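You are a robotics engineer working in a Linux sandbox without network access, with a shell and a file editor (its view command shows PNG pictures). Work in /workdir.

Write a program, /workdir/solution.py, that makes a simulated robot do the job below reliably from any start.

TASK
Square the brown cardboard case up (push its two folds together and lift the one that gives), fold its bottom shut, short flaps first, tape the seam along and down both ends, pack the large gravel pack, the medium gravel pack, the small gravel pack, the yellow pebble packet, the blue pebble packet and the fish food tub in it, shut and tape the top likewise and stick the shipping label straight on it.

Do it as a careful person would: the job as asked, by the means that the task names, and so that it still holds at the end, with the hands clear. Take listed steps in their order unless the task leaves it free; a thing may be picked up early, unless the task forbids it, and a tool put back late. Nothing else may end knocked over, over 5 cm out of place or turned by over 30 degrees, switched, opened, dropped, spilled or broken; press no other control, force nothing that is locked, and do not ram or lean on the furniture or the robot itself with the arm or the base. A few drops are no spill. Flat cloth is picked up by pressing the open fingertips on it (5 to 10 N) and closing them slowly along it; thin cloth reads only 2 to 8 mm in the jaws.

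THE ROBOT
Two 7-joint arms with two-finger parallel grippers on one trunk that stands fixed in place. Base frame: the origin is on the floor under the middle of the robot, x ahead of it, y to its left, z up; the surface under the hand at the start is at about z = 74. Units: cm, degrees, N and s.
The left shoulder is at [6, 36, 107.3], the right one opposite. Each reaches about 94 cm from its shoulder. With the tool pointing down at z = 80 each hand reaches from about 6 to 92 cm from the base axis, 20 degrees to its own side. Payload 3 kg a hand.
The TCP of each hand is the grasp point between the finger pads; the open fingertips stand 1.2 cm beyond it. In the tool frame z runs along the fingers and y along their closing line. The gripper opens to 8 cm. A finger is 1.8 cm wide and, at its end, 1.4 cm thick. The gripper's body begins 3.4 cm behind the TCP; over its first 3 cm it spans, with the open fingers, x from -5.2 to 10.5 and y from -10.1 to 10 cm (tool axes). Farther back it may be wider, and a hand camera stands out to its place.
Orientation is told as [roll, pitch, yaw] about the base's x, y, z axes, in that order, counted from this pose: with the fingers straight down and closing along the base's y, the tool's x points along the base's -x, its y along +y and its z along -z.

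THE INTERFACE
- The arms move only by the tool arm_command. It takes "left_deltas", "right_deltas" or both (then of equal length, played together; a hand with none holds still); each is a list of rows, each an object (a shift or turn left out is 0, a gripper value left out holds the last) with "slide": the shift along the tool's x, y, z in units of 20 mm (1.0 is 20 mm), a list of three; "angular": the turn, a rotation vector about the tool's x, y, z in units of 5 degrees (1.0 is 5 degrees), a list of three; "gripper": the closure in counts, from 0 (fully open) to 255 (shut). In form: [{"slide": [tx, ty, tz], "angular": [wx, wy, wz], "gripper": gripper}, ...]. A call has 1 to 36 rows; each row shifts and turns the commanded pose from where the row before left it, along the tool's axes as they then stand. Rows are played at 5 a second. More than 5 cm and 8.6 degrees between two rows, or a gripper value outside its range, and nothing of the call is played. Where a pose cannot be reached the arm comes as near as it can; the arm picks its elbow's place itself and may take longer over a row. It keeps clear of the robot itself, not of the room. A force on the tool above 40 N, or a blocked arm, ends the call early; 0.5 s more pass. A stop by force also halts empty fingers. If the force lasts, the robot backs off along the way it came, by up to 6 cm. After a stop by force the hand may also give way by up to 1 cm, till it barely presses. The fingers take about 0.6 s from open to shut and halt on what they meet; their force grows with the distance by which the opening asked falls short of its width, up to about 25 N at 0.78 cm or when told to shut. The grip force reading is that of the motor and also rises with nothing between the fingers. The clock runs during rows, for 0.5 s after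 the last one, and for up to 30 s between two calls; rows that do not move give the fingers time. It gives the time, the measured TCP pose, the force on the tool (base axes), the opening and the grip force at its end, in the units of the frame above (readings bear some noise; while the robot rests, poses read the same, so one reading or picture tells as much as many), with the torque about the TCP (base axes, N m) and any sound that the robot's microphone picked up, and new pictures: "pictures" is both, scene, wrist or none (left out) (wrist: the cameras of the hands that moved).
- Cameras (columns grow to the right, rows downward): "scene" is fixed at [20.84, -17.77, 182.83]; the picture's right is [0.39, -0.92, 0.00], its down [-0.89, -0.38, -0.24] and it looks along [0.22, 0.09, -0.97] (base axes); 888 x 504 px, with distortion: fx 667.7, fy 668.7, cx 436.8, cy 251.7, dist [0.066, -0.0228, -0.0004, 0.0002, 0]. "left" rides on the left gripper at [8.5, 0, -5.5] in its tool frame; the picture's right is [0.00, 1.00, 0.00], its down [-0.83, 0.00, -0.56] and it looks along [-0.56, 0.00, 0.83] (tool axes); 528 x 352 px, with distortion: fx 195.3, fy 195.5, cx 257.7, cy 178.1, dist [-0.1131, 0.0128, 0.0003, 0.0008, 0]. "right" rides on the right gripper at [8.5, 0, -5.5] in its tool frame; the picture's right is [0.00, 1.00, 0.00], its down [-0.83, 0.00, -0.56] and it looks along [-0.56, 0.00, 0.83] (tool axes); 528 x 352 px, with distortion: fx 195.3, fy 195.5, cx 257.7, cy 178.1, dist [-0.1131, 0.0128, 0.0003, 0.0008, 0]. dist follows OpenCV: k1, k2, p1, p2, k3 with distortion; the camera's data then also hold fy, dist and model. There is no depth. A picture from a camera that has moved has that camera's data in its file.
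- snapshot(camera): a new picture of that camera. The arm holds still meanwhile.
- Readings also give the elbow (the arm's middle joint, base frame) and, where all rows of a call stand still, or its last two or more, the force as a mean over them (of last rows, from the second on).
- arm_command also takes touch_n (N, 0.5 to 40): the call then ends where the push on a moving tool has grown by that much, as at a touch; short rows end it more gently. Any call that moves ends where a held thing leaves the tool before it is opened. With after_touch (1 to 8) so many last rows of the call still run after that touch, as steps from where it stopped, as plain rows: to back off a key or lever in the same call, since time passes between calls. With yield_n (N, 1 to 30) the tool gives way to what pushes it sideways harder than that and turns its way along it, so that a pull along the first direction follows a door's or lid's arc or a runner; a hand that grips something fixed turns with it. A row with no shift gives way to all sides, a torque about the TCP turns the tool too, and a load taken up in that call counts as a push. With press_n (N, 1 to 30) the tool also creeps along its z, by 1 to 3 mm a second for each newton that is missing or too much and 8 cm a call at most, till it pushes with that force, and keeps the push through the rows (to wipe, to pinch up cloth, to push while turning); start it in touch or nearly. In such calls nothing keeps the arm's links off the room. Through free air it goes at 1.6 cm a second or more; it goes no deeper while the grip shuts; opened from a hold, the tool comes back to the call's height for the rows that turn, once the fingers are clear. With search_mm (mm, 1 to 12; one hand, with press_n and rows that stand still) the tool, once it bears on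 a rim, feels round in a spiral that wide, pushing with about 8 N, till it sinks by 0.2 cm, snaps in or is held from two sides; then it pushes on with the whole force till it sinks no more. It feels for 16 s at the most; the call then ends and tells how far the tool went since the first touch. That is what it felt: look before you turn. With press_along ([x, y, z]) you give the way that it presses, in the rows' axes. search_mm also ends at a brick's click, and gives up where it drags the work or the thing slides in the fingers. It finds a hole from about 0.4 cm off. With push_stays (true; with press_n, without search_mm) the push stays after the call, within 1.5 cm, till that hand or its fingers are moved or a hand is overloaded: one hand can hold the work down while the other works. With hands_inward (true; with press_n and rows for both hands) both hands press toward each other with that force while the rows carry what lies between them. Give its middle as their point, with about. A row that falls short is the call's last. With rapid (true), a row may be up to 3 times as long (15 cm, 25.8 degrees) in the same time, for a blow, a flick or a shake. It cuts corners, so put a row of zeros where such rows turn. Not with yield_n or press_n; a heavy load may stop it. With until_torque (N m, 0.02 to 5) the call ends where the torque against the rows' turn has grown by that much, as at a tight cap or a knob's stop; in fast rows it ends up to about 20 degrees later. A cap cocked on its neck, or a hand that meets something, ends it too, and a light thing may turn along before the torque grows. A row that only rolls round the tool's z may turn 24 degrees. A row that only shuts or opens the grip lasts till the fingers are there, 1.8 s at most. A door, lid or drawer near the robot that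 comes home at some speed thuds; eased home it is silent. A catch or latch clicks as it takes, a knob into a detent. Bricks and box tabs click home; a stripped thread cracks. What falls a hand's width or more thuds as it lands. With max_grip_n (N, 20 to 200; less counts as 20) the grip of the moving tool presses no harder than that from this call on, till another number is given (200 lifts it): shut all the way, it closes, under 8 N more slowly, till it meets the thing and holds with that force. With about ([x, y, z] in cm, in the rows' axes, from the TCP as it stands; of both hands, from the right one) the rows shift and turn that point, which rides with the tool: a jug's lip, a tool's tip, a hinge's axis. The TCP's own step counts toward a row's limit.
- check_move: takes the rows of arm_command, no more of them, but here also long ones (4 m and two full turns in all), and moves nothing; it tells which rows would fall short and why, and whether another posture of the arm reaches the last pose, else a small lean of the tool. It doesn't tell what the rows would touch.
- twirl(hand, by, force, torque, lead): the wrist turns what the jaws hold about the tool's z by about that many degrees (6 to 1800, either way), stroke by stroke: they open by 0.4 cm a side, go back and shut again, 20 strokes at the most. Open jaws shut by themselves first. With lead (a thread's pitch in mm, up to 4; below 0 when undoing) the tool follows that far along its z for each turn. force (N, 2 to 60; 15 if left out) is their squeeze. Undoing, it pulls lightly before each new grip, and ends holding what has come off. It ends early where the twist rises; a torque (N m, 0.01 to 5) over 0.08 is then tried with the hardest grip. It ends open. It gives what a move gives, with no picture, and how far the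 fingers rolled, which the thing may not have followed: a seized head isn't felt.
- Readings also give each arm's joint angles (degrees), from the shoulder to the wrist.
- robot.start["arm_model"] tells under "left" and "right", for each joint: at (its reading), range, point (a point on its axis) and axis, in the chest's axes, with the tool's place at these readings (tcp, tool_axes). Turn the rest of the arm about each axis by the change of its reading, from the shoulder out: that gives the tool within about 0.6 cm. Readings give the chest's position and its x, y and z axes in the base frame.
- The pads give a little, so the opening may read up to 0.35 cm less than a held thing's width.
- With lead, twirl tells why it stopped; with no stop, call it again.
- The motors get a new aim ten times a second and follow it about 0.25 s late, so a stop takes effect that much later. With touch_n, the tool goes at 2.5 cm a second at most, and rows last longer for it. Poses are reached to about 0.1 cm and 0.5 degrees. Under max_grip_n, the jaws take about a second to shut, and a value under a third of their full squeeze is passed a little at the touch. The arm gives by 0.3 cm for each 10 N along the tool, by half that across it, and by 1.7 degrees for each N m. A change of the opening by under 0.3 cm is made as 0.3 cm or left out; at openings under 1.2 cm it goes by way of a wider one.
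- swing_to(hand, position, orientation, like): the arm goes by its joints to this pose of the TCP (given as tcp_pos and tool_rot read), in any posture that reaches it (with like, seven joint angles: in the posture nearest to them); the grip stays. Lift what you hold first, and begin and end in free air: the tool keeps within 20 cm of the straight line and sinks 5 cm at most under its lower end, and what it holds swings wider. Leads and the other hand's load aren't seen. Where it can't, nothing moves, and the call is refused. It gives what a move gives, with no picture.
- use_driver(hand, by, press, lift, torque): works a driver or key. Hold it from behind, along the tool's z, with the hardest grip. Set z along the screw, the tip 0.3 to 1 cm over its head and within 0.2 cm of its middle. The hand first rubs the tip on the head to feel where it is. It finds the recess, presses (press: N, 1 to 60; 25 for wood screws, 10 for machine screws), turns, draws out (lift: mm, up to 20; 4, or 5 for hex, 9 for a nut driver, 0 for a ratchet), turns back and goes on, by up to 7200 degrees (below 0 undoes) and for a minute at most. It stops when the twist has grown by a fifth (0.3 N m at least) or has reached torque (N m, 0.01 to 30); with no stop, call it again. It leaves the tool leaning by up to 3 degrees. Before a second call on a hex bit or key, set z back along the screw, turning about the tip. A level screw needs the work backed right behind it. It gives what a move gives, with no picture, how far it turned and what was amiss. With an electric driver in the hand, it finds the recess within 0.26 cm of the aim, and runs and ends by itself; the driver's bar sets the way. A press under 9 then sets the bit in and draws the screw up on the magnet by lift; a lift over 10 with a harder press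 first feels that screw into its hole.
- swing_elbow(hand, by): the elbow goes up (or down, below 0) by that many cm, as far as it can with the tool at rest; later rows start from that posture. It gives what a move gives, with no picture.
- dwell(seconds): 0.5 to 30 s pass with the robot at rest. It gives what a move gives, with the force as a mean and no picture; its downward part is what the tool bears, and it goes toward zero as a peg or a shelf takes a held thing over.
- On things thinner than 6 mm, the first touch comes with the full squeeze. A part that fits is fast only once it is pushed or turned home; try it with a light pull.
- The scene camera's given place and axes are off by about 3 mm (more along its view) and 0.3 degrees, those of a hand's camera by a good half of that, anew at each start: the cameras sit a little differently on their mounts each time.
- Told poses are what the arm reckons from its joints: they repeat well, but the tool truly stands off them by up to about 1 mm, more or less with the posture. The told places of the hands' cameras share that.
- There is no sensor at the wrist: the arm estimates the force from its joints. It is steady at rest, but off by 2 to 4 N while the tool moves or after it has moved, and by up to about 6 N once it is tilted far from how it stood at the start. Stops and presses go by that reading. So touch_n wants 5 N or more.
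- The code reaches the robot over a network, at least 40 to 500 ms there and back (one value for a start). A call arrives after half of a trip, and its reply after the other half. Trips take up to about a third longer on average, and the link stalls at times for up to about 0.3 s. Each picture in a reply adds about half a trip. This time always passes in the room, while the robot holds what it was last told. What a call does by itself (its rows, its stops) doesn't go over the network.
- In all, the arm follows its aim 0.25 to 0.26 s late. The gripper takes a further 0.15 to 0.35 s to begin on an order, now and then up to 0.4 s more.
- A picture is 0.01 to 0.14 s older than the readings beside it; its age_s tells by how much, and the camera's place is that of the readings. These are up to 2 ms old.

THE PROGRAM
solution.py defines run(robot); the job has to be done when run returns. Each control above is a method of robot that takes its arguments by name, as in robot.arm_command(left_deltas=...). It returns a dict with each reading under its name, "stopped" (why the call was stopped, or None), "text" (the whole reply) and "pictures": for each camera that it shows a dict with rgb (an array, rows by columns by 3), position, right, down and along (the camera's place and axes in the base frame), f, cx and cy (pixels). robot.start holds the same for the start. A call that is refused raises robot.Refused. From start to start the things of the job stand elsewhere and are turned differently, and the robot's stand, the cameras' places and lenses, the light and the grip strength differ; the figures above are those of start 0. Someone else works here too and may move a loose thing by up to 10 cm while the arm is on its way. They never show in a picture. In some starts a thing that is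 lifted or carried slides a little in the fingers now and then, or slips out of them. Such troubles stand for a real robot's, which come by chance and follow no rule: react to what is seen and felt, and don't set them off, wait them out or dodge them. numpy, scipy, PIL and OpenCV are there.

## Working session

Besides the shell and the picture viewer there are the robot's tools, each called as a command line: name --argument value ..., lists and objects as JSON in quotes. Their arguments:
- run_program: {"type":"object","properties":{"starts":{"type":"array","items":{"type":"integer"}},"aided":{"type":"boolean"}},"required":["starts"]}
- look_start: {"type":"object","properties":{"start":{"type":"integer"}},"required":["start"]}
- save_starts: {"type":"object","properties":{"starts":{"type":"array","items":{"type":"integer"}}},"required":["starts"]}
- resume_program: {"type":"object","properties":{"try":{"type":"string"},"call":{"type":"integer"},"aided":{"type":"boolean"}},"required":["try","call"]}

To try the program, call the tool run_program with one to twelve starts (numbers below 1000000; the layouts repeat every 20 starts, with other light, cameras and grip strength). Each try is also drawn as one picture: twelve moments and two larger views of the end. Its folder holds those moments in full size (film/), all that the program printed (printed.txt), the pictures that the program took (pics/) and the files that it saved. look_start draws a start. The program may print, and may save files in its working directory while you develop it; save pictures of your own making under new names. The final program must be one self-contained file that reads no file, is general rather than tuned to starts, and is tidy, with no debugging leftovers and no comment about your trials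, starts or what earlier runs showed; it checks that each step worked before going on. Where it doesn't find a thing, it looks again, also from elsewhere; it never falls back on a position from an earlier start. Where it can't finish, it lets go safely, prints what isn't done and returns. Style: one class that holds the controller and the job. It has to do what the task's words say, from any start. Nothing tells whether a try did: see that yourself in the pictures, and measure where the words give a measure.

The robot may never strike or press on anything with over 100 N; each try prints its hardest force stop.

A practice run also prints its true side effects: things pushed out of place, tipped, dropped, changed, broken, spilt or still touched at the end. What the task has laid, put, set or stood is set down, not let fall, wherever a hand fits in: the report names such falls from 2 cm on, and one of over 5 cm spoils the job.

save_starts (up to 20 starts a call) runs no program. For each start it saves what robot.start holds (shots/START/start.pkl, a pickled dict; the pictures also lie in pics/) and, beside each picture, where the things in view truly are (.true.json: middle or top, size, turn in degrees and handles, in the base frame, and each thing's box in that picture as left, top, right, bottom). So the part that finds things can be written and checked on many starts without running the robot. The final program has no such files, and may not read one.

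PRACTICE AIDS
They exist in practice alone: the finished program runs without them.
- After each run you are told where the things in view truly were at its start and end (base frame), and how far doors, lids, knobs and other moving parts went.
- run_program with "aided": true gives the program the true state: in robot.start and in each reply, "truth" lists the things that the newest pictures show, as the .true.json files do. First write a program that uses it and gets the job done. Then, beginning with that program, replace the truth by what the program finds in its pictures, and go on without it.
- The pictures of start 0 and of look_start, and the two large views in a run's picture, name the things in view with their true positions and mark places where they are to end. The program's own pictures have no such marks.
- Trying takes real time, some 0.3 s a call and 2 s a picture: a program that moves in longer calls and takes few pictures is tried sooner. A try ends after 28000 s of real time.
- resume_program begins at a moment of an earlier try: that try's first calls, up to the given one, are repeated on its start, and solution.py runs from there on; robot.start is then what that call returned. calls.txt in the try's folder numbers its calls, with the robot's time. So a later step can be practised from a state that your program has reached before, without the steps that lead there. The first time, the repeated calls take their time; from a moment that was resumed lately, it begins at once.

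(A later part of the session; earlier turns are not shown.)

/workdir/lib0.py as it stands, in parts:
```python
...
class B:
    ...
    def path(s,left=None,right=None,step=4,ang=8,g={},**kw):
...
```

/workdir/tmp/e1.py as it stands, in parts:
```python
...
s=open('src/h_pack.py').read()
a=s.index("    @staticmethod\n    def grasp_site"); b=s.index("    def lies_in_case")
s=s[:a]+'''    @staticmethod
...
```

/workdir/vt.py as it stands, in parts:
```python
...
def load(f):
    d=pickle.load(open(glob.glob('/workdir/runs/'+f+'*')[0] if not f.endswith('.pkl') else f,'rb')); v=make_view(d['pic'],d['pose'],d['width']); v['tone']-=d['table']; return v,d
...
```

run_program --starts '[16,18,19,37,23,35]' --aided true

```text
start 16: the program ran to its end; ended at 1391 s after 661 calls; force stops 0; side effects: none; picture: runs/111_start16/film.png
truly, at the start (base frame, cm): brown cardboard case middle [49.0, -11.5, 74.1], turned -78.0 degrees; large gravel pack middle [42.7, 14.0, 76.3], turned -91.0 degrees; brown cardboard case inside top [44.6, -12.4, 82.3], turned -78.0 degrees; medium gravel pack middle [51.0, 14.1, 76.0], turned -88.0 degrees; small gravel pack middle [59.3, 14.2, 75.8], turned -85.0 degrees; yellow pebble packet middle [42.6, 24.7, 75.7], turned -87.0 degrees; blue pebble packet middle [50.9, 24.8, 75.7], turned -92.0 degrees; fish food tub middle [59.2, 24.9, 76.3], turned -89.0 degrees; shipping label middle [71.5, -45.0, 81.5], turned -90.0 degrees; brown cardboard case back top flap middle [61.1, -25.3, 75.0], turned to 0.0 degrees (shut 90.0, open 0.0); brown cardboard case back wall middle [52.3, -27.2, 75.0], turned to 178.0 degrees (shut 90.0, open 0.0); order tray middle [50.9, 18.6, 74.6], turned -89.0 degrees;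 brown cardboard case front top flap middle [57.8, -9.6, 74.1], turned to 0.0 degrees (shut 90.0, open 0.0); brown cardboard case back bottom flap middle [43.4, -29.0, 75.0], turned to 0.0 degrees (shut 90.0, open 0.0); teal t-shirt middle [81.1, 32.9, 77.4], its own corners (two of the hem, then the upper outer ends) [[82.3, 29.7, 75.2], [82.9, 32.3, 74.5], [89.7, 38.8, 74.5], [71.2, 30.2, 74.6]], the middle of its top edge [79.4, 37.3, 74.6], 21% lying open; brown cardboard case left top flap middle [56.7, -5.8, 74.8], turned to 0.0 degrees (shut 90.0, open 0.0)
truly, at the end (base frame, cm): brown cardboard case middle [60.7, -21.6, 79.1], turned -89.0 degrees; shipping label middle [48.3, -21.5, 84.3], turned 1.0 degrees; brown cardboard case right top flap middle [52.7, -29.9, 83.8], turned to 89.9 degrees (shut 90.0, open 0.0); brown cardboard case back top flap middle [48.4, -22.0, 84.1], turned to 90.1 degrees (shut 90.0, open 0.0); brown cardboard case right wall middle [52.8, -34.0, 79.1], turned to 89.2 degrees (shut 90.0, open 0.0)
truly, parts that move: brown cardboard case back top flap turns from 90 (shut) to 0 (open) degrees: 0 at the start, -97.8 to 90.3 on the way, 90.1 at the end; brown cardboard case back wall turns from 90 (shut) to 0 (open) degrees: 178 at the start, 46.1 to 178 on the way, 90.8 at the end; brown cardboard case front top flap turns from 90 (shut) to 0 (open) degrees: 0 at the start, -97.9 to 90.1 on the way, 89.8 at the end; brown cardboard case back bottom flap turns from 90 (shut) to 0 (open) degrees: 0 at the start, 0 to 90.3 on the way, 90 at the end; brown cardboard case left top flap turns from 90 (shut) to 0 (open) degrees: 0 at the start, -96.5 to 101.8 on the way, 89.9 at the end; brown cardboard case left wall turns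 from 90 (shut) to 0 (open) degrees: 2 at the start, 2 to 133.9 on the way, 89.2 at the end; brown cardboard case left bottom flap turns from 90 (shut) to 0 (open) degrees: 0 at the start, 0 to 147.2 on the way, 89.7 at the end; brown cardboard case front bottom flap turns from 90 (shut) to 0 (open) degrees: 0 at the start, 0 to 90.4 on the way, 90 at the end

start 18: the program ran to its end; ended at 146 s after 120 calls; force stops 1, the hardest at 41 N; side effects: none; picture: runs/111_start18/film.png
truly, at the start (base frame, cm): brown cardboard case middle [44.0, -10.0, 74.1], turned -90.0 degrees; large gravel pack middle [32.7, 12.0, 76.3], turned -92.0 degrees; brown cardboard case inside top [39.5, -10.0, 82.3], turned -90.0 degrees; medium gravel pack middle [41.0, 12.0, 76.0], turned -89.0 degrees; small gravel pack middle [49.3, 12.0, 75.8], turned -86.0 degrees; yellow pebble packet middle [32.7, 22.7, 75.7], turned -88.0 degrees; blue pebble packet middle [41.0, 22.7, 75.7], turned -93.0 degrees; fish food tub middle [49.3, 22.7, 76.3], turned -90.0 degrees; shipping label middle [61.5, -45.0, 81.5], turned -90.0 degrees; order tray middle [41.0, 16.5, 74.6], turned -90.0 degrees; teal t-shirt middle [71.1, 32.9, 77.4], its own corners (two of the hem, then the upper outer ends) [[72.3, 29.7, 75.2], [72.9, 32.3, 74.5], [79.7, 38.8, 74.5], [61.2, 30.2, 74.6]], the middle of its top edge [69.4, 37.3, 74.6], 21% lying open; pink washing tub middle [71.0, 32.8, 77.5], turned 0.0 degrees; brown cardboard case back top flap middle [53.1, -26.0, 75.0], turned to 0.0 degrees (shut 90.0, open 0.0); brown cardboard case back wall middle [44.0, -26.0, 75.0], turned to 178.0 degrees (shut 90.0, open 0.0); brown cardboard case front top flap middle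 [53.0, -10.0, 74.1], turned to 0.0 degrees (shut 90.0, open 0.0); cardboard case leaflet middle [74.0, -12.0, 87.3], turned -90.0 degrees
truly, at the end (base frame, cm): brown cardboard case middle [47.6, -23.8, 75.7], turned -90.0 degrees; large gravel pack middle [32.7, 12.0, 76.3], turned -92.0 degrees; brown cardboard case inside top [42.0, -23.8, 83.1], turned -90.0 degrees; medium gravel pack middle [41.0, 12.0, 76.0], turned -89.0 degrees; small gravel pack middle [49.3, 12.0, 75.8], turned -86.0 degrees; yellow pebble packet middle [32.7, 22.7, 75.7], turned -88.0 degrees; blue pebble packet middle [41.0, 22.7, 75.7], turned -93.0 degrees; fish food tub middle [49.3, 22.7, 76.3], turned -90.0 degrees; shipping label middle [61.6, -45.5, 81.5], turned -88.0 degrees; brown cardboard case back bottom flap middle [37.7, -38.3, 81.4], turned to 0.0 degrees (shut 90.0, open 0.0); brown cardboard case back wall middle [46.6, -38.3, 82.7], turned to 155.1 degrees (shut 90.0, open 0.0); brown cardboard case back top flap middle [55.3, -38.3, 84.9], turned to -13.3 degrees (shut 90.0, open 0.0); brown cardboard case right bottom flap middle [38.5, -43.1, 77.8], turned to 1.1 degrees (shut 90.0, open 0.0); brown cardboard case right wall middle [47.1, -43.2, 79.0], turned to 24.9 degrees (shut 90.0, open 0.0); blue tape gun middle [44.0, -57.0, 76.9], turned 10.0 degrees; order tray middle [41.0, 16.5, 74.6], turned -90.0 degrees
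truly, parts that move: brown cardboard case back top flap turns from 90 (shut) to 0 (open) degrees: 0 at the start, -19.4 to 0 on the way, -13.3 at the end; brown cardboard case back wall turns from 90 (shut) to 0 (open) degrees: 178 at the start, 109.1 to 178 on the way, 155.1 at the end; brown cardboard case front top flap turns from 90 (shut) to 0 (open) degrees: 0 at the start, 0 to 0 on the way, 0 at the end; brown cardboard case right top flap turns from 90 (shut) to 0 (open) degrees: -0 at the start, -0 to 37.6 on the way, 15.3 at the end; brown cardboard case left top flap turns from 90 (shut) to 0 (open) degrees: 0 at the start, 0 to 0 on the way, -0 at the end; brown cardboard case right wall turns from 90 (shut) to 0 (open) degrees: 2 at the start, 2 to 70.9 on the way, 24.9 at the end; brown cardboard case left wall turns from 90 (shut) to 0 (open) degrees: 2 at the start, 2 to 70.9 on the way, 24.9 at the end; brown cardboard case left bottom flap turns from 90 (shut) to 0 (open) degrees: 0 at the start, -1.7 to 0 on the way, -1.1 at the end

start 19: the program ran to its end; ended at 154 s after 121 calls; force stops 1, the hardest at 40 N; side effects: none; picture: runs/111_start19/film.png
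truly, at the start (base frame, cm): brown cardboard case middle [44.0, -10.0, 74.1], turned -90.0 degrees; large gravel pack middle [32.7, 12.0, 76.3], turned -92.0 degrees; brown cardboard case inside top [39.5, -10.0, 82.3], turned -90.0 degrees; medium gravel pack middle [41.0, 12.0, 76.0], turned -89.0 degrees; small gravel pack middle [49.3, 12.0, 75.8], turned -86.0 degrees; yellow pebble packet middle [32.7, 22.7, 75.7], turned -88.0 degrees; blue pebble packet middle [41.0, 22.7, 75.7], turned -93.0 degrees; fish food tub middle [49.3, 22.7, 76.3], turned -90.0 degrees; shipping label middle [61.5, -45.0, 81.5], turned -90.0 degrees; teal t-shirt middle [71.1, 32.9, 77.4], its own corners (two of the hem, then the upper outer ends) [[72.3, 29.7, 75.2], [72.9, 32.3, 74.5], [79.7, 38.8, 74.5], [61.2, 30.2, 74.6]], the middle of its top edge [69.4, 37.3, 74.6], 21% lying open; label feeder middle [65.0, -45.0, 77.7], turned -90.0 degrees; brown cardboard case back top flap middle [53.1, -26.0, 75.0], turned to 0.0 degrees (shut 90.0, open 0.0); brown cardboard case right top flap middle [52.7, -30.0, 74.4], turned to -0.0 degrees (shut 90.0, open 0.0); pink washing tub middle [71.0, 32.8, 77.5], turned 0.0 degrees; brown cardboard case back wall middle [44.0, -26.0, 75.0], turned to 178.0 degrees (shut 90.0, open 0.0); brown cardboard case right wall middle [44.0, -30.0, 74.4], turned to 2.0 degrees (shut 90.0, open 0.0)
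truly, at the end (base frame, cm): large gravel pack middle [32.7, 12.0, 76.3], turned -92.0 degrees; brown cardboard case inside top [42.6, -24.4, 83.4], turned -89.0 degrees; medium gravel pack middle [41.0, 12.0, 76.0], turned -89.0 degrees; small gravel pack middle [49.3, 12.0, 75.8], turned -86.0 degrees; yellow pebble packet middle [32.7, 22.7, 75.7], turned -88.0 degrees; blue pebble packet middle [41.0, 22.7, 75.7], turned -93.0 degrees; fish food tub middle [49.3, 22.7, 76.3], turned -90.0 degrees; shipping label middle [61.6, -45.5, 81.5], turned -87.0 degrees; brown cardboard case back bottom flap middle [38.6, -39.0, 81.4], turned to 0.0 degrees (shut 90.0, open 0.0); brown cardboard case back wall middle [47.5, -38.9, 83.1], turned to 155.6 degrees (shut 90.0, open 0.0); brown cardboard case back top flap middle [56.2, -38.7, 85.5], turned to -11.0 degrees (shut 90.0, open 0.0); brown cardboard case right bottom flap middle [39.7, -43.8, 78.0], turned to 0.6 degrees (shut 90.0, open 0.0); brown cardboard case right wall middle [48.3, -43.6, 79.5], turned to 24.4 degrees (shut 90.0, open 0.0); brown cardboard case right top flap middle [56.6, -43.1, 81.9], turned to 12.8 degrees (shut 90.0, open 0.0); blue tape gun middle [44.0, -57.0, 76.9], turned 10.0 degrees; order tray middle [41.0, 16.5, 74.6], turned -90.0 degrees
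truly, parts that move: brown cardboard case back top flap turns from 90 (shut) to 0 (open) degrees: 0 at the start, -14.4 to 0 on the way, -11 at the end; brown cardboard case right top flap turns from 90 (shut) to 0 (open) degrees: -0 at the start, -0 to 32.2 on the way, 12.8 at the end; brown cardboard case back wall turns from 90 (shut) to 0 (open) degrees: 178 at the start, 109 to 178 on the way, 155.6 at the end; brown cardboard case right wall turns from 90 (shut) to 0 (open) degrees: 2 at the start, 2 to 71 on the way, 24.4 at the end; brown cardboard case front top flap turns from 90 (shut) to 0 (open) degrees: 0 at the start, 0 to 0 on the way, 0 at the end; brown cardboard case left wall turns from 90 (shut) to 0 (open) degrees: 2 at the start, 2 to 71 on the way, 24.4 at the end; brown cardboard case left bottom flap turns from 90 (shut) to 0 (open) degrees: 0 at the start, -1.1 to 0 on the way, -1.1 at the end; brown cardboard case left top flap turns from 90 (shut) to 0 (open) degrees: 0 at the start, 0 to 0 on the way, -0 at the end

start 37: the program ran to its end; ended at 1198 s after 532 calls; force stops 0; side effects: none; picture: runs/111_start37/film.png
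truly, at the start (base frame, cm): brown cardboard case middle [44.0, -10.0, 74.1], turned -90.0 degrees; large gravel pack middle [32.7, 12.0, 76.3], turned -92.0 degrees; brown cardboard case inside top [39.5, -10.0, 82.3], turned -90.0 degrees; medium gravel pack middle [41.0, 12.0, 76.0], turned -89.0 degrees; small gravel pack middle [49.3, 12.0, 75.8], turned -86.0 degrees; yellow pebble packet middle [32.7, 22.7, 75.7], turned -88.0 degrees; blue pebble packet middle [41.0, 22.7, 75.7], turned -93.0 degrees; fish food tub middle [49.3, 22.7, 76.3], turned -90.0 degrees; shipping label middle [61.5, -45.0, 81.5], turned -90.0 degrees; order tray middle [41.0, 16.5, 74.6], turned -90.0 degrees; teal t-shirt middle [71.1, 32.9, 77.4], its own corners (two of the hem, then the upper outer ends) [[72.3, 29.7, 75.2], [72.9, 32.3, 74.5], [79.7, 38.8, 74.5], [61.2, 30.2, 74.6]], the middle of its top edge [69.4, 37.3, 74.6], 21% lying open; brown cardboard case back top flap middle [53.1, -26.0, 75.0], turned to 0.0 degrees (shut 90.0, open 0.0); brown cardboard case back wall middle [44.0, -26.0, 75.0], turned to 178.0 degrees (shut 90.0, open 0.0); pink washing tub middle [71.0, 32.8, 77.5], turned 0.0 degrees; brown cardboard case right top flap middle [52.7, -30.0, 74.4], turned to -0.0 degrees (shut 90.0, open 0.0); brown cardboard case right wall middle [44.0, -30.0, 74.4], turned to 2.0 degrees (shut 90.0, open 0.0)
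truly, at the end (base frame, cm): brown cardboard case middle [53.9, -21.0, 79.1], turned -90.0 degrees; shipping label middle [41.4, -21.2, 84.3], turned 1.0 degrees; brown cardboard case right top flap middle [45.7, -29.3, 83.8], turned to 89.9 degrees (shut 90.0, open 0.0); brown cardboard case right wall middle [45.8, -33.4, 79.1], turned to 88.8 degrees (shut 90.0, open 0.0); blue tape gun middle [44.2, -56.9, 76.9], turned 10.0 degrees; brown cardboard case back top flap middle [41.6, -21.4, 84.1], turned to 90.2 degrees (shut 90.0, open 0.0); order tray middle [41.0, 16.5, 74.6], turned -90.0 degrees; brown cardboard case front top flap middle [49.8, -21.1, 84.1], turned to 89.9 degrees (shut 90.0, open 0.0)
truly, parts that move: brown cardboard case back top flap turns from 90 (shut) to 0 (open) degrees: 0 at the start, -97.9 to 90.3 on the way, 90.2 at the end; brown cardboard case back wall turns from 90 (shut) to 0 (open) degrees: 178 at the start, 46.7 to 178 on the way, 91.2 at the end; brown cardboard case right top flap turns from 90 (shut) to 0 (open) degrees: -0 at the start, -96.4 to 102.7 on the way, 89.9 at the end; brown cardboard case right wall turns from 90 (shut) to 0 (open) degrees: 2 at the start, 2 to 133.3 on the way, 88.8 at the end; brown cardboard case front top flap turns from 90 (shut) to 0 (open) degrees: 0 at the start, -99.5 to 90.3 on the way, 89.9 at the end; brown cardboard case left top flap turns from 90 (shut) to 0 (open) degrees: 0 at the start, -97.5 to 103.4 on the way, 89.9 at the end; brown cardboard case left wall turns from 90 (shut) to 0 (open) degrees: 2 at the start, 2 to 90.5 on the way, 88.8 at the end; brown cardboard case left bottom flap turns from 90 (shut) to 0 (open) degrees: 0 at the start, 0 to 152.3 on the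 way, 89.7 at the end

start 23: the program ran to its end; ended at 1149 s after 517 calls; force stops 0; side effects: none; picture: runs/111_start23/film.png
truly, at the start (base frame, cm): brown cardboard case middle [45.9, -18.8, 74.1], turned -81.0 degrees; large gravel pack middle [38.3, 20.7, 76.3], turned -180.0 degrees; brown cardboard case inside top [41.5, -19.5, 82.3], turned -81.0 degrees; medium gravel pack middle [38.7, 12.4, 76.0], turned -177.0 degrees; small gravel pack middle [39.0, 4.2, 75.8], turned -174.0 degrees; yellow pebble packet middle [49.0, 21.2, 75.7], turned -176.0 degrees; blue pebble packet middle [49.3, 12.9, 75.7], turned 179.0 degrees; fish food tub middle [49.7, 4.6, 76.3], turned -178.0 degrees; shipping label middle [66.9, -50.0, 81.5], turned -90.0 degrees; brown cardboard case back wall middle [48.3, -34.6, 75.0], turned to 178.0 degrees (shut 90.0, open 0.0); brown cardboard case back bottom flap middle [39.4, -35.9, 75.0], turned to 0.0 degrees (shut 90.0, open 0.0); brown cardboard case left wall middle [45.3, -14.8, 74.8], turned to 2.0 degrees (shut 90.0, open 0.0); brown cardboard case back top flap middle [57.3, -33.2, 75.0], turned to 0.0 degrees (shut 90.0, open 0.0); brown cardboard case front bottom flap middle [37.0, -20.1, 74.1], turned to 0.0 degrees (shut 90.0, open 0.0); brown cardboard case front top flap middle [54.9, -17.4, 74.1], turned to 0.0 degrees (shut 90.0, open 0.0); brown cardboard case left bottom flap middle [36.7, -16.1, 74.8], turned to 0.0 degrees (shut 90.0, open 0.0)
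truly, at the end (base frame, cm): brown cardboard case middle [55.8, -26.3, 79.1], turned -88.0 degrees; shipping label middle [43.4, -26.0, 84.3], turned 2.0 degrees; brown cardboard case right top flap middle [47.9, -34.8, 83.8], turned to 89.9 degrees (shut 90.0, open 0.0); brown cardboard case back top flap middle [43.5, -27.0, 84.1], turned to 90.2 degrees (shut 90.0, open 0.0); brown cardboard case right wall middle [48.1, -38.9, 79.1], turned to 89.0 degrees (shut 90.0, open 0.0); brown cardboard case front top flap middle [51.7, -26.4, 84.2], turned to 89.6 degrees (shut 90.0, open 0.0); brown cardboard case back wall middle [39.5, -27.2, 79.1], turned to 91.0 degrees (shut 90.0, open 0.0); order tray middle [43.1, 12.6, 74.6], turned -178.0 degrees
truly, parts that move: brown cardboard case back wall turns from 90 (shut) to 0 (open) degrees: 178 at the start, 46.1 to 178 on the way, 91 at the end; brown cardboard case back bottom flap turns from 90 (shut) to 0 (open) degrees: 0 at the start, 0 to 90.3 on the way, 90 at the end; brown cardboard case left wall turns from 90 (shut) to 0 (open) degrees: 2 at the start, 2 to 133.9 on the way, 89 at the end; brown cardboard case back top flap turns from 90 (shut) to 0 (open) degrees: 0 at the start, -100.4 to 90.3 on the way, 90.2 at the end; brown cardboard case front bottom flap turns from 90 (shut) to 0 (open) degrees: 0 at the start, 0 to 90.3 on the way, 90 at the end; brown cardboard case front top flap turns from 90 (shut) to 0 (open) degrees: 0 at the start, -99.8 to 90 on the way, 89.6 at the end; brown cardboard case left bottom flap turns from 90 (shut) to 0 (open) degrees: 0 at the start, 0 to 148.6 on the way, 89.7 at the end; brown cardboard case left top flap turns from 90 (shut) to 0 (open) degrees: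 0 at the start, -97.9 to 101.2 on the way, 89.9 at the end

start 35: the program ran to its end; ended at 1087 s after 483 calls; force stops 1, the hardest at 40 N; side effects: order label is still touched; picture: runs/111_start35/film.png
truly, at the start (base frame, cm): brown cardboard case middle [38.9, -24.4, 74.1], turned -92.0 degrees; large gravel pack middle [32.7, 2.0, 76.3], turned -92.0 degrees; brown cardboard case inside top [34.5, -24.3, 82.3], turned -92.0 degrees; medium gravel pack middle [41.0, 2.0, 76.0], turned -89.0 degrees; small gravel pack middle [49.3, 2.0, 75.8], turned -86.0 degrees; yellow pebble packet middle [32.7, 12.7, 75.7], turned -88.0 degrees; blue pebble packet middle [41.0, 12.7, 75.7], turned -93.0 degrees; fish food tub middle [49.3, 12.7, 76.3], turned -90.0 degrees; shipping label middle [61.5, -55.0, 81.5], turned -90.0 degrees; brown cardboard case back wall middle [38.4, -40.4, 75.0], turned to 178.0 degrees (shut 90.0, open 0.0); brown cardboard case back top flap middle [47.4, -40.7, 75.0], turned to 0.0 degrees (shut 90.0, open 0.0); brown cardboard case back bottom flap middle [29.3, -40.1, 75.0], turned to 0.0 degrees (shut 90.0, open 0.0); brown cardboard case front top flap middle [48.0, -24.7, 74.1], turned to 0.0 degrees (shut 90.0, open 0.0); order tray middle [41.0, 6.5, 74.6], turned -90.0 degrees; brown cardboard case left wall middle [39.1, -20.4, 74.8], turned to 2.0 degrees (shut 90.0, open 0.0); brown cardboard case front bottom flap middle [29.9, -24.1, 74.1], turned to 0.0 degrees (shut 90.0, open 0.0)
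truly, at the end (base frame, cm): brown cardboard case middle [53.4, -31.0, 79.1], turned -88.0 degrees; shipping label middle [41.0, -30.7, 84.3], turned 2.0 degrees; brown cardboard case back top flap middle [41.2, -31.8, 84.1], turned to 90.2 degrees (shut 90.0, open 0.0); brown cardboard case right top flap middle [45.5, -39.6, 83.8], turned to 89.9 degrees (shut 90.0, open 0.0); brown cardboard case back wall middle [37.1, -32.0, 79.1], turned to 91.2 degrees (shut 90.0, open 0.0); brown cardboard case front top flap middle [49.3, -31.2, 84.2], turned to 89.4 degrees (shut 90.0, open 0.0); brown cardboard case right wall middle [45.8, -43.6, 79.1], turned to 88.8 degrees (shut 90.0, open 0.0); brown cardboard case left top flap middle [45.0, -23.4, 83.8], turned to 89.9 degrees (shut 90.0, open 0.0); brown cardboard case left wall middle [44.7, -19.3, 79.1], turned to 88.8 degrees (shut 90.0, open 0.0); label feeder middle [65.5, -55.0, 77.7], turned -90.0 degrees; blue tape gun middle [44.2, -71.8, 76.9], turned 10.0 degrees; cardboard case leaflet middle [80.4, -20.3, 87.3], turned -79.0 degrees; order tray middle [41.0, 6.5, 74.6], turned -90.0 degrees
truly, parts that move: brown cardboard case back wall turns from 90 (shut) to 0 (open) degrees: 178 at the start, 45.5 to 178 on the way, 91.2 at the end; brown cardboard case back top flap turns from 90 (shut) to 0 (open) degrees: 0 at the start, -97.9 to 90.3 on the way, 90.2 at the end; brown cardboard case back bottom flap turns from 90 (shut) to 0 (open) degrees: 0 at the start, 0 to 90.4 on the way, 90 at the end; brown cardboard case front top flap turns from 90 (shut) to 0 (open) degrees: 0 at the start, -100.3 to 90.5 on the way, 89.4 at the end; brown cardboard case left wall turns from 90 (shut) to 0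 (open) degrees: 2 at the start, 2 to 134.5 on the way, 88.8 at the end; brown cardboard case front bottom flap turns from 90 (shut) to 0 (open) degrees: 0 at the start, 0 to 90.5 on the way, 90 at the end; brown cardboard case left top flap turns from 90 (shut) to 0 (open) degrees: 0 at the start, -97.6 to 102 on the way, 89.9 at the end; brown cardboard case left bottom flap turns from 90 (shut) to 0 (open) degrees: 0 at the start, 0 to 145.8 on the way, 89.7 at the end
```

```bash
cd /workdir; ./sm.sh 6 | grep -v "label seen\|label(\|^    q"
```

```text
== 111_start16
take_gun:983 L(53.1 -13.9 93.9) F(0 1 8) R(56.0 -61.9 88.2) F(1 2 0) bB=86 fB=86 lB=90 lW=89 rB=91 c116 TROUBLE stopped in row 5 (right hand): the held thing left the tool
Trying again, as stopped in row 5 (right hand): the held thing left the tool.
return_gu:993 L(52.2 -13.2 103.4) F(1 0 0) R(55.7 -61.9 92.6) F(0 1 0) bB=90 fB=90 lB=92 lW=89 rB=91 c174 TROUBLE stopped in row 25 (right hand): the held thing left the tool heard: thud
Trying again, as stopped in row 25 (right hand): the held thing left the tool.
c188 tape gun(62.9 -55.7 129.8) (180, 0, 2.9) err(nan nan nan) q0.61 
return_gu:993 L(52.3 -13.2 103.4) F(2 -1 1) R(56.0 -61.7 94.8) F(-1 2 0) bB=90 fB=90 lB=92 lW=89 rB=91 c215 TROUBLE stopped in row 5 (right hand): the held thing left the tool heard: thud
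Trying again, as stopped in row 5 (right hand): the held thing left the tool.
c225 tape gun(58.8 -71.9 -16.9) (90, -6.6, 4.6) err(0.1 -0.1 0.1) q0.57 
c240 tape gun(59.9 -67.7 -1.4) (90, -6.6, 4.6) err(0.1 -0.1 -0.4) q0.64 
c255 tape gun(59.9 -63.3 13.3) (90, -6.6, 4.6) err(0.2 -0.1 -0.7) q0.66 
c266 tape gun(59.4 -60.7 22.5) (90, -6.6, 4.6) err(0.1 -0.0 -0.5) q0.70 
Trying again, as the tape gun does not lie as it should.
c287 confirm tape gun (1.1 1.3 2.3) q0.36 err (0.1 0.0 -0.3)
Trying again, as the tape gun is no longer where it was.
c298 confirm tape gun (1.1 1.2 1.6) q0.34 err (0.2 0.0 0.0)
Trying again, as the tape gun is no longer where it was.
tape 0.0 6.8 6.5
tape 0.0 7.0 7.0
  truth end t=1390 bT=90 rT=90 rW=89
l(-0.7 -8.3 2.6)t0 m(0.2 7.7 2.3)t0 s(1.0 -0.0 1.7)t0 y(-0.6 -6.9 5.8)t3 b(-0.6 6.5 5.2)t3 t(0.5 -0.0 5.0)t1
== 111_start18
square_up:763 L(50.5 -13.8 77.1) F(0 4 1) R(50.2 -47.0 86.0) F(1 0 1) bT=-19 lB=-2 lW=30 rT=23 c37 TROUBLE stopped in row 12 (left hand): the force on the tool passed its limit at 41 N (the readings a
Trying again, as stopped in row 12 (left hand): the force on the tool passed its limit at 41 N (the readings are from after the stop).
Trying again, as the flat case was not seen as it should be.
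Trying again, as the flat case was not seen as it should be.
ABORT the flat case was not seen as it should be ['do_square:1370', 'retry:559', 'once:1359', 'find_flat:666']
  truth abort t=143 bT=-13 rB=1 rW=25

== 111_start19
square_up:763 L(51.1 -13.9 77.2) F(-1 1 0) R(50.4 -47.2 85.9) F(0 1 0) bT=-14 lW=24 rT=16 c38 TROUBLE stopped in row 12 (left hand): the force on the tool passed its limit at 40 N (the readings are fr
Trying again, as stopped in row 12 (left hand): the force on the tool passed its limit at 40 N (the readings are from after the stop).
Trying again, as the flat case was not seen as it should be.
Trying again, as the flat case was not seen as it should be.
ABORT the flat case was not seen as it should be ['do_square:1370', 'retry:559', 'once:1359', 'find_flat:666']
  truth abort t=151 bT=-11 rT=13 rW=24

== 111_start23
c71 case(48.2 -26.1 1.1 5.2)  err(0.1 -0.1 0.1) q0.77 lW=85
tape 0.0 6.8 6.5
tape 0.0 7.0 7.0
  truth end t=1148 bT=90 fT=90 rT=90 rW=89
l(-1.1 -7.6 2.6)t0 m(0.2 8.2 2.3)t0 s(0.7 0.0 1.7)t0 y(-0.8 -6.8 5.8)t3 b(-1.2 6.5 5.1)t3 t(1.1 0.1 5.0)t1
== 111_start35
c70 case(46.2 -30.6 0.7 3.3)  err(-0.1 0.1 0.5) q0.80 lW=86
tape 0.0 6.8 6.5
tape 0.0 7.0 7.0
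press_lab:1336 L(34.0 20.0 116.0) F(1 0 0) R(41.2 -35.4 85.5) F(-2 0 -1) w2.50 bB=90 bT=90 fT=89 rB=90 rT=90 rW=89 c480 TROUBLE stopped in row 6 (right hand): the force on the tool passed its limit at
ABORT stopped in row 6 (right hand): the force on the tool passed its limit at 40 N (the readings are from after the stop) ['do_label:1417', 'press_label:1336', 'go:499']
  truth abort t=1086 bT=90 fT=89 lT=90 lW=89 rT=90 gun(-31.0 -2.1 -21.1)t0
l(-0.9 -7.8 2.6)t0 m(-0.1 7.0 2.3)t0 s(0.7 0.0 1.7)t0 y(-0.9 -6.5 5.8)t3 b(-0.8 7.3 5.2)t1 t(0.5 0.2 5.0)t1
== 111_start37
tape 0.0 6.0 6.0
pick:1210 L(40.8 11.9 79.1) F(-1 0 -2) w3.88 R(30.1 -62.0 116.0) F(1 1 -2) bB=90 bT=-57 lB=91 lT=-57 lW=89 c273 TROUBLE stopped in row 2 (left hand): the held thing left the tool
Trying again, as stopped in row 2 (left hand): the held thing left the tool.
tape 0.0 7.0 7.0
  truth end t=1197 bT=90 fT=90 rT=90 rW=89
l(-0.8 -8.1 2.6)t0 m(-0.2 6.9 2.3)t0 s(0.9 0.2 1.7)t0 y(-0.6 -6.8 5.8)t3 b(-0.7 7.1 5.2)t1 t(0.5 0.1 5.0)t1
```

```bash
cd /workdir; sed -n 763p runs/111_start18/solution.py; sed -n 1336p runs/111_start35/solution.py; cut -c1-220 runs/111_start18/log.txt | head -8; sed -n 25,40p runs/111_start18/calls.txt | cut -c1-170
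```

```text
        self.go('left', stop(goal, 0.8, 1.5), stop(goal, 0.5, 4), on_wall(40, 0.7), on_wall(40), step=0.7)
            self.go('right', dab(y, -0.3), step=0.25)
survey edge 30.8 (23.8) flat (-0.1 0.2 -0.1) gun (nan nan nan) label (-0.3 -0.3 0.0) (-0.4 0.2 -0.5) (-0.4 0.1 0.1) (-0.3 0.4 -3.3) (-0.3 0.2 1.0) (-0.2 0.2 -38.6) bench (49.8 -21.3 0.0)
c20 flat case(43.8 2.1 -0.1)  err(-0.2 0.1 -0.1) q0.57 
square_up:763 L(50.5 -13.8 77.1) F(0 4 1) R(50.2 -47.0 86.0) F(1 0 1) bT=-19 lB=-2 lW=30 rT=23 c37 TROUBLE stopped in row 12 (left hand): the force on the tool passed its limit at 41 N (the readings are from after the st
    q (31 49 19 94 -22 44 -24) (-11 10 -6 141 31 37 -44) []
Trying again, as stopped in row 12 (left hand): the force on the tool passed its limit at 41 N (the readings are from after the stop).
Trying again, as the flat case was not seen as it should be.
Trying again, as the flat case was not seen as it should be.
confirm  flat 0.5/0.73
25 30.0 s arm_command
26 32.4 s arm_command
27 33.6 s arm_command
28 34.8 s arm_command
29 35.9 s arm_command
30 37.0 s arm_command
31 39.2 s arm_command
32 43.9 s arm_command
33 47.3 s arm_command
34 49.5 s arm_command
35 52.1 s dwell
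36 55.1 s arm_command
37 58.3 s arm_command
38 59.5 s arm_command
39 61.5 s arm_command
40 62.7 s arm_command
```

View /workdir/runs/111_start18/film.png

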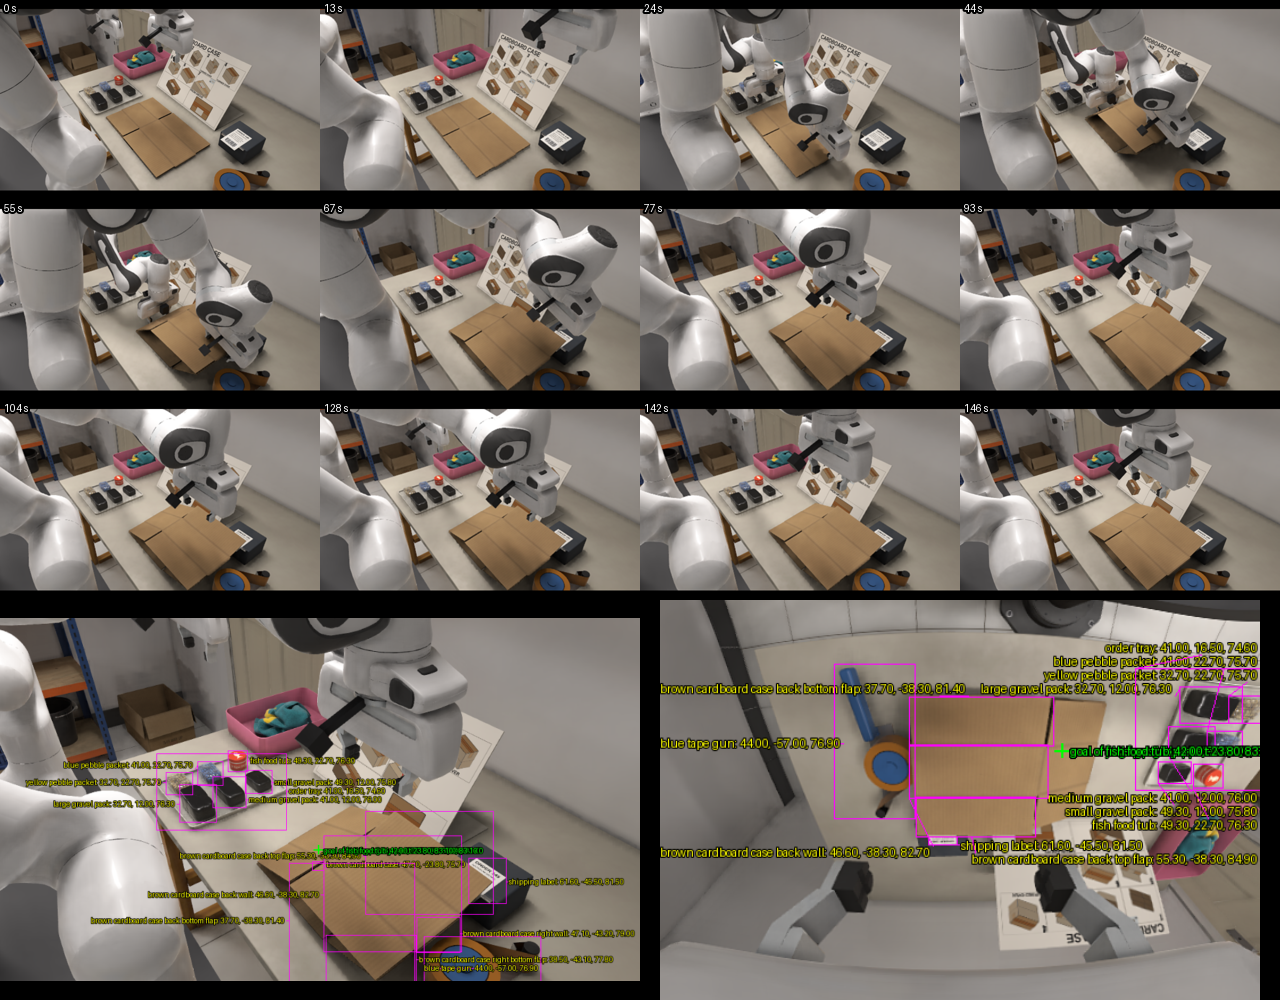

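```bash
cd /workdir; grep -n -A22 "^def table_edge" src/ab_see.py; grep -H "survey edge" runs/1[01]*/log.txt | sed -E 's/runs.//; s/.log.txt:survey//' | cut -c1-36 | paste - - - -; cat vt.py | head -30; cat > tmp/t23.py <<'E'
import sys; sys.path.insert(0,'/workdir')
from vt import *
import pickle
ims=[]
for r in ('111_start18','111_start19'):
    row=[]
    for f in ('v01_survey_left','v02_survey_right'):
        d=pickle.load(open('/workdir/runs/%s/%s.pkl'%(r,f),'rb')); row.append(d['pic']['rgb'])
    ims.append(np.hstack(row))
cv2.imwrite('/workdir/tmp/a.png',np.vstack(ims)[:,:,::-1])
E
python3 tmp/t23.py
```

```text
122:def table_edge(views):
123-    """The x at which the tone changes most, all along the bench."""
124-    xs = np.arange(18, 55, 0.25)
125-    points = np.array([[(x, y, TABLE) for x in xs] for y in range(-70, 36)])
126-    tone = np.vstack([sample(view, view['tone'], points) for view in views])
127-    step = sum(tone[:, 8 - k:len(xs) - k] - tone[:, k:len(xs) - 8 + k] for k in range(4)) * (4, 4, 1)
128-    strength = [np.linalg.norm(np.median(s[np.isfinite(s[:, 0])], axis=0)) if np.isfinite(s[:, 0]).sum() > 60 else 0
129-                for s in step.transpose(1, 0, 2)]
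130-    return xs[4 + int(np.argmax(strength))]
131-
132-
133-def tape_lengths(views, site, top):
134-    """How much of the seam is bare, and how far the tape runs down the left and the right end."""
135-    def taped(views, line):
136-        across = np.array([-5, -4, -1.4, -0.8, 0.8, 1.4, 4, 5])[:, None, None] * vec(1, 0, 0)
137-        points = placed(site, [line + across])[0]
138-        tone = np.ma.masked_invalid([sample(view, view['tone'], points) for view in views])
139-        redder, _, brighter = (tone[:, 2:6].mean(axis=1) - tone[:, [0, 1, 6, 7]].mean(axis=1)).mean(axis=0).filled(1).T
140-        return (redder > 0.025) & (redder + 0.5 * np.maximum(brighter, 0) > 0.055)
141-
142-    bare = 0.5 * np.sum(~taped(views, np.array([(0, y, top) for y in np.arange(-11.5, 11.6, 0.5)])))
143-    depths = np.arange(1, 7, 0.25)
144-    legs = [taped([view], np.array([(0, s * HALF_LENGTH, top - d) for d in depths])) for view, s in zip(views, (1, -1))]
101_start1 edge 24.2 (25.9) flat (0.	101_start11 edge 28.8 (28.8) flat (-	101_start2 edge 34.0 (33.8) flat (-0	101_start8 edge 43.8 (43.8) flat (0.
104_start0 edge 29.0 (28.8) flat (-0	104_start1 edge 24.2 (25.9) flat (0.	104_start3 edge 28.8 (29.2) flat (-0	104_start4 edge 34.0 (34.3) flat (-0
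104_start6 edge 43.5 (43.8) flat (-0	104_start7 edge 29.0 (31.8) flat (0.	107_start0 edge 29.0 (28.8) flat (-0	107_start1 edge 24.2 (25.9) flat (0.
107_start10 edge 29.0 (28.8) flat (0	107_start12 edge 24.0 (25.7) flat (0	107_start14 edge 24.0 (27.1) flat (0	107_start17 edge 24.0 (23.8) flat (0
111_start16 edge 34.0 (33.8) flat (-	111_start18 edge 30.8 (23.8) flat (-	111_start19 edge 31.0 (23.8) flat (-	111_start23 edge 29.0 (29.2) flat (0
111_start35 edge 23.8 (23.8) flat (-	111_start37 edge 24.0 (23.8) flat (-		
import sys,glob,pickle,json,time
exec(open('/workdir/src/a_head.py').read()+open('/workdir/src/ab_see.py').read())
np.set_printoptions(precision=2,suppress=True,linewidth=200)
def start_views(n):
    d=pickle.load(open('/workdir/shots/%d/start.pkl'%n,'rb')); T={}; V={}
    for f in glob.glob('/workdir/shots/%d/pics/*.true.json'%n):
        for t in json.load(open(f))['things']: T[t['name']]=t
    for h in ('left','right'):
        pose=(vec(*d[h+'_tcp_pos']),Rotation.from_euler('xyz',d[h+'_tool_rot'],degrees=True).as_matrix()@DOWN)
        v=make_view(d['pictures'][h],pose,8); v['tone']-=table_tone(v); V[h]=v
    return V,T
def rgb(v):
    t=v['tone']; im=np.exp(np.dstack([t[...,1]+t[...,2],t[...,2],t[...,0]+t[...,2]]))*160
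    im[~v['seen']]*=(1,.3,1); return np.uint8(np.clip(im,0,255))
def draw(im,v,shape,c=(0,255,0)):
    parts,holes=shape if isinstance(shape,tuple) else (shape,())
    cv2.drawContours(im,cv2.findContours(outline(v,parts,holes),cv2.RETR_LIST,cv2.CHAIN_APPROX_NONE)[0],-1,c,1); return im
def load(f):
    d=pickle.load(open(glob.glob('/workdir/runs/'+f+'*')[0] if not f.endswith('.pkl') else f,'rb')); v=make_view(d['pic'],d['pose'],d['width']); v['tone']-=d['table']; return v,d
def unfold(v,site,top,s):
    ys=np.arange(-20,20,0.1); xs=np.arange(-9,9,0.1); X,Y=np.meshgrid(xs,ys,indexing='ij')
    P=np.dstack([X,np.clip(Y,-12.3,12.3),top-np.maximum(abs(Y)-12.3,0)]); t=sample(v,v['tone'],placed(site,[P])[0]); t[:,s*ys<-12.3]=np.nan
    return t
def toim(t):
    t=np.nan_to_num(t,nan=-3); return np.uint8(np.clip(np.exp(np.dstack([t[...,1]+t[...,2],t[...,2],t[...,0]+t[...,2]]))*190,0,255))
```

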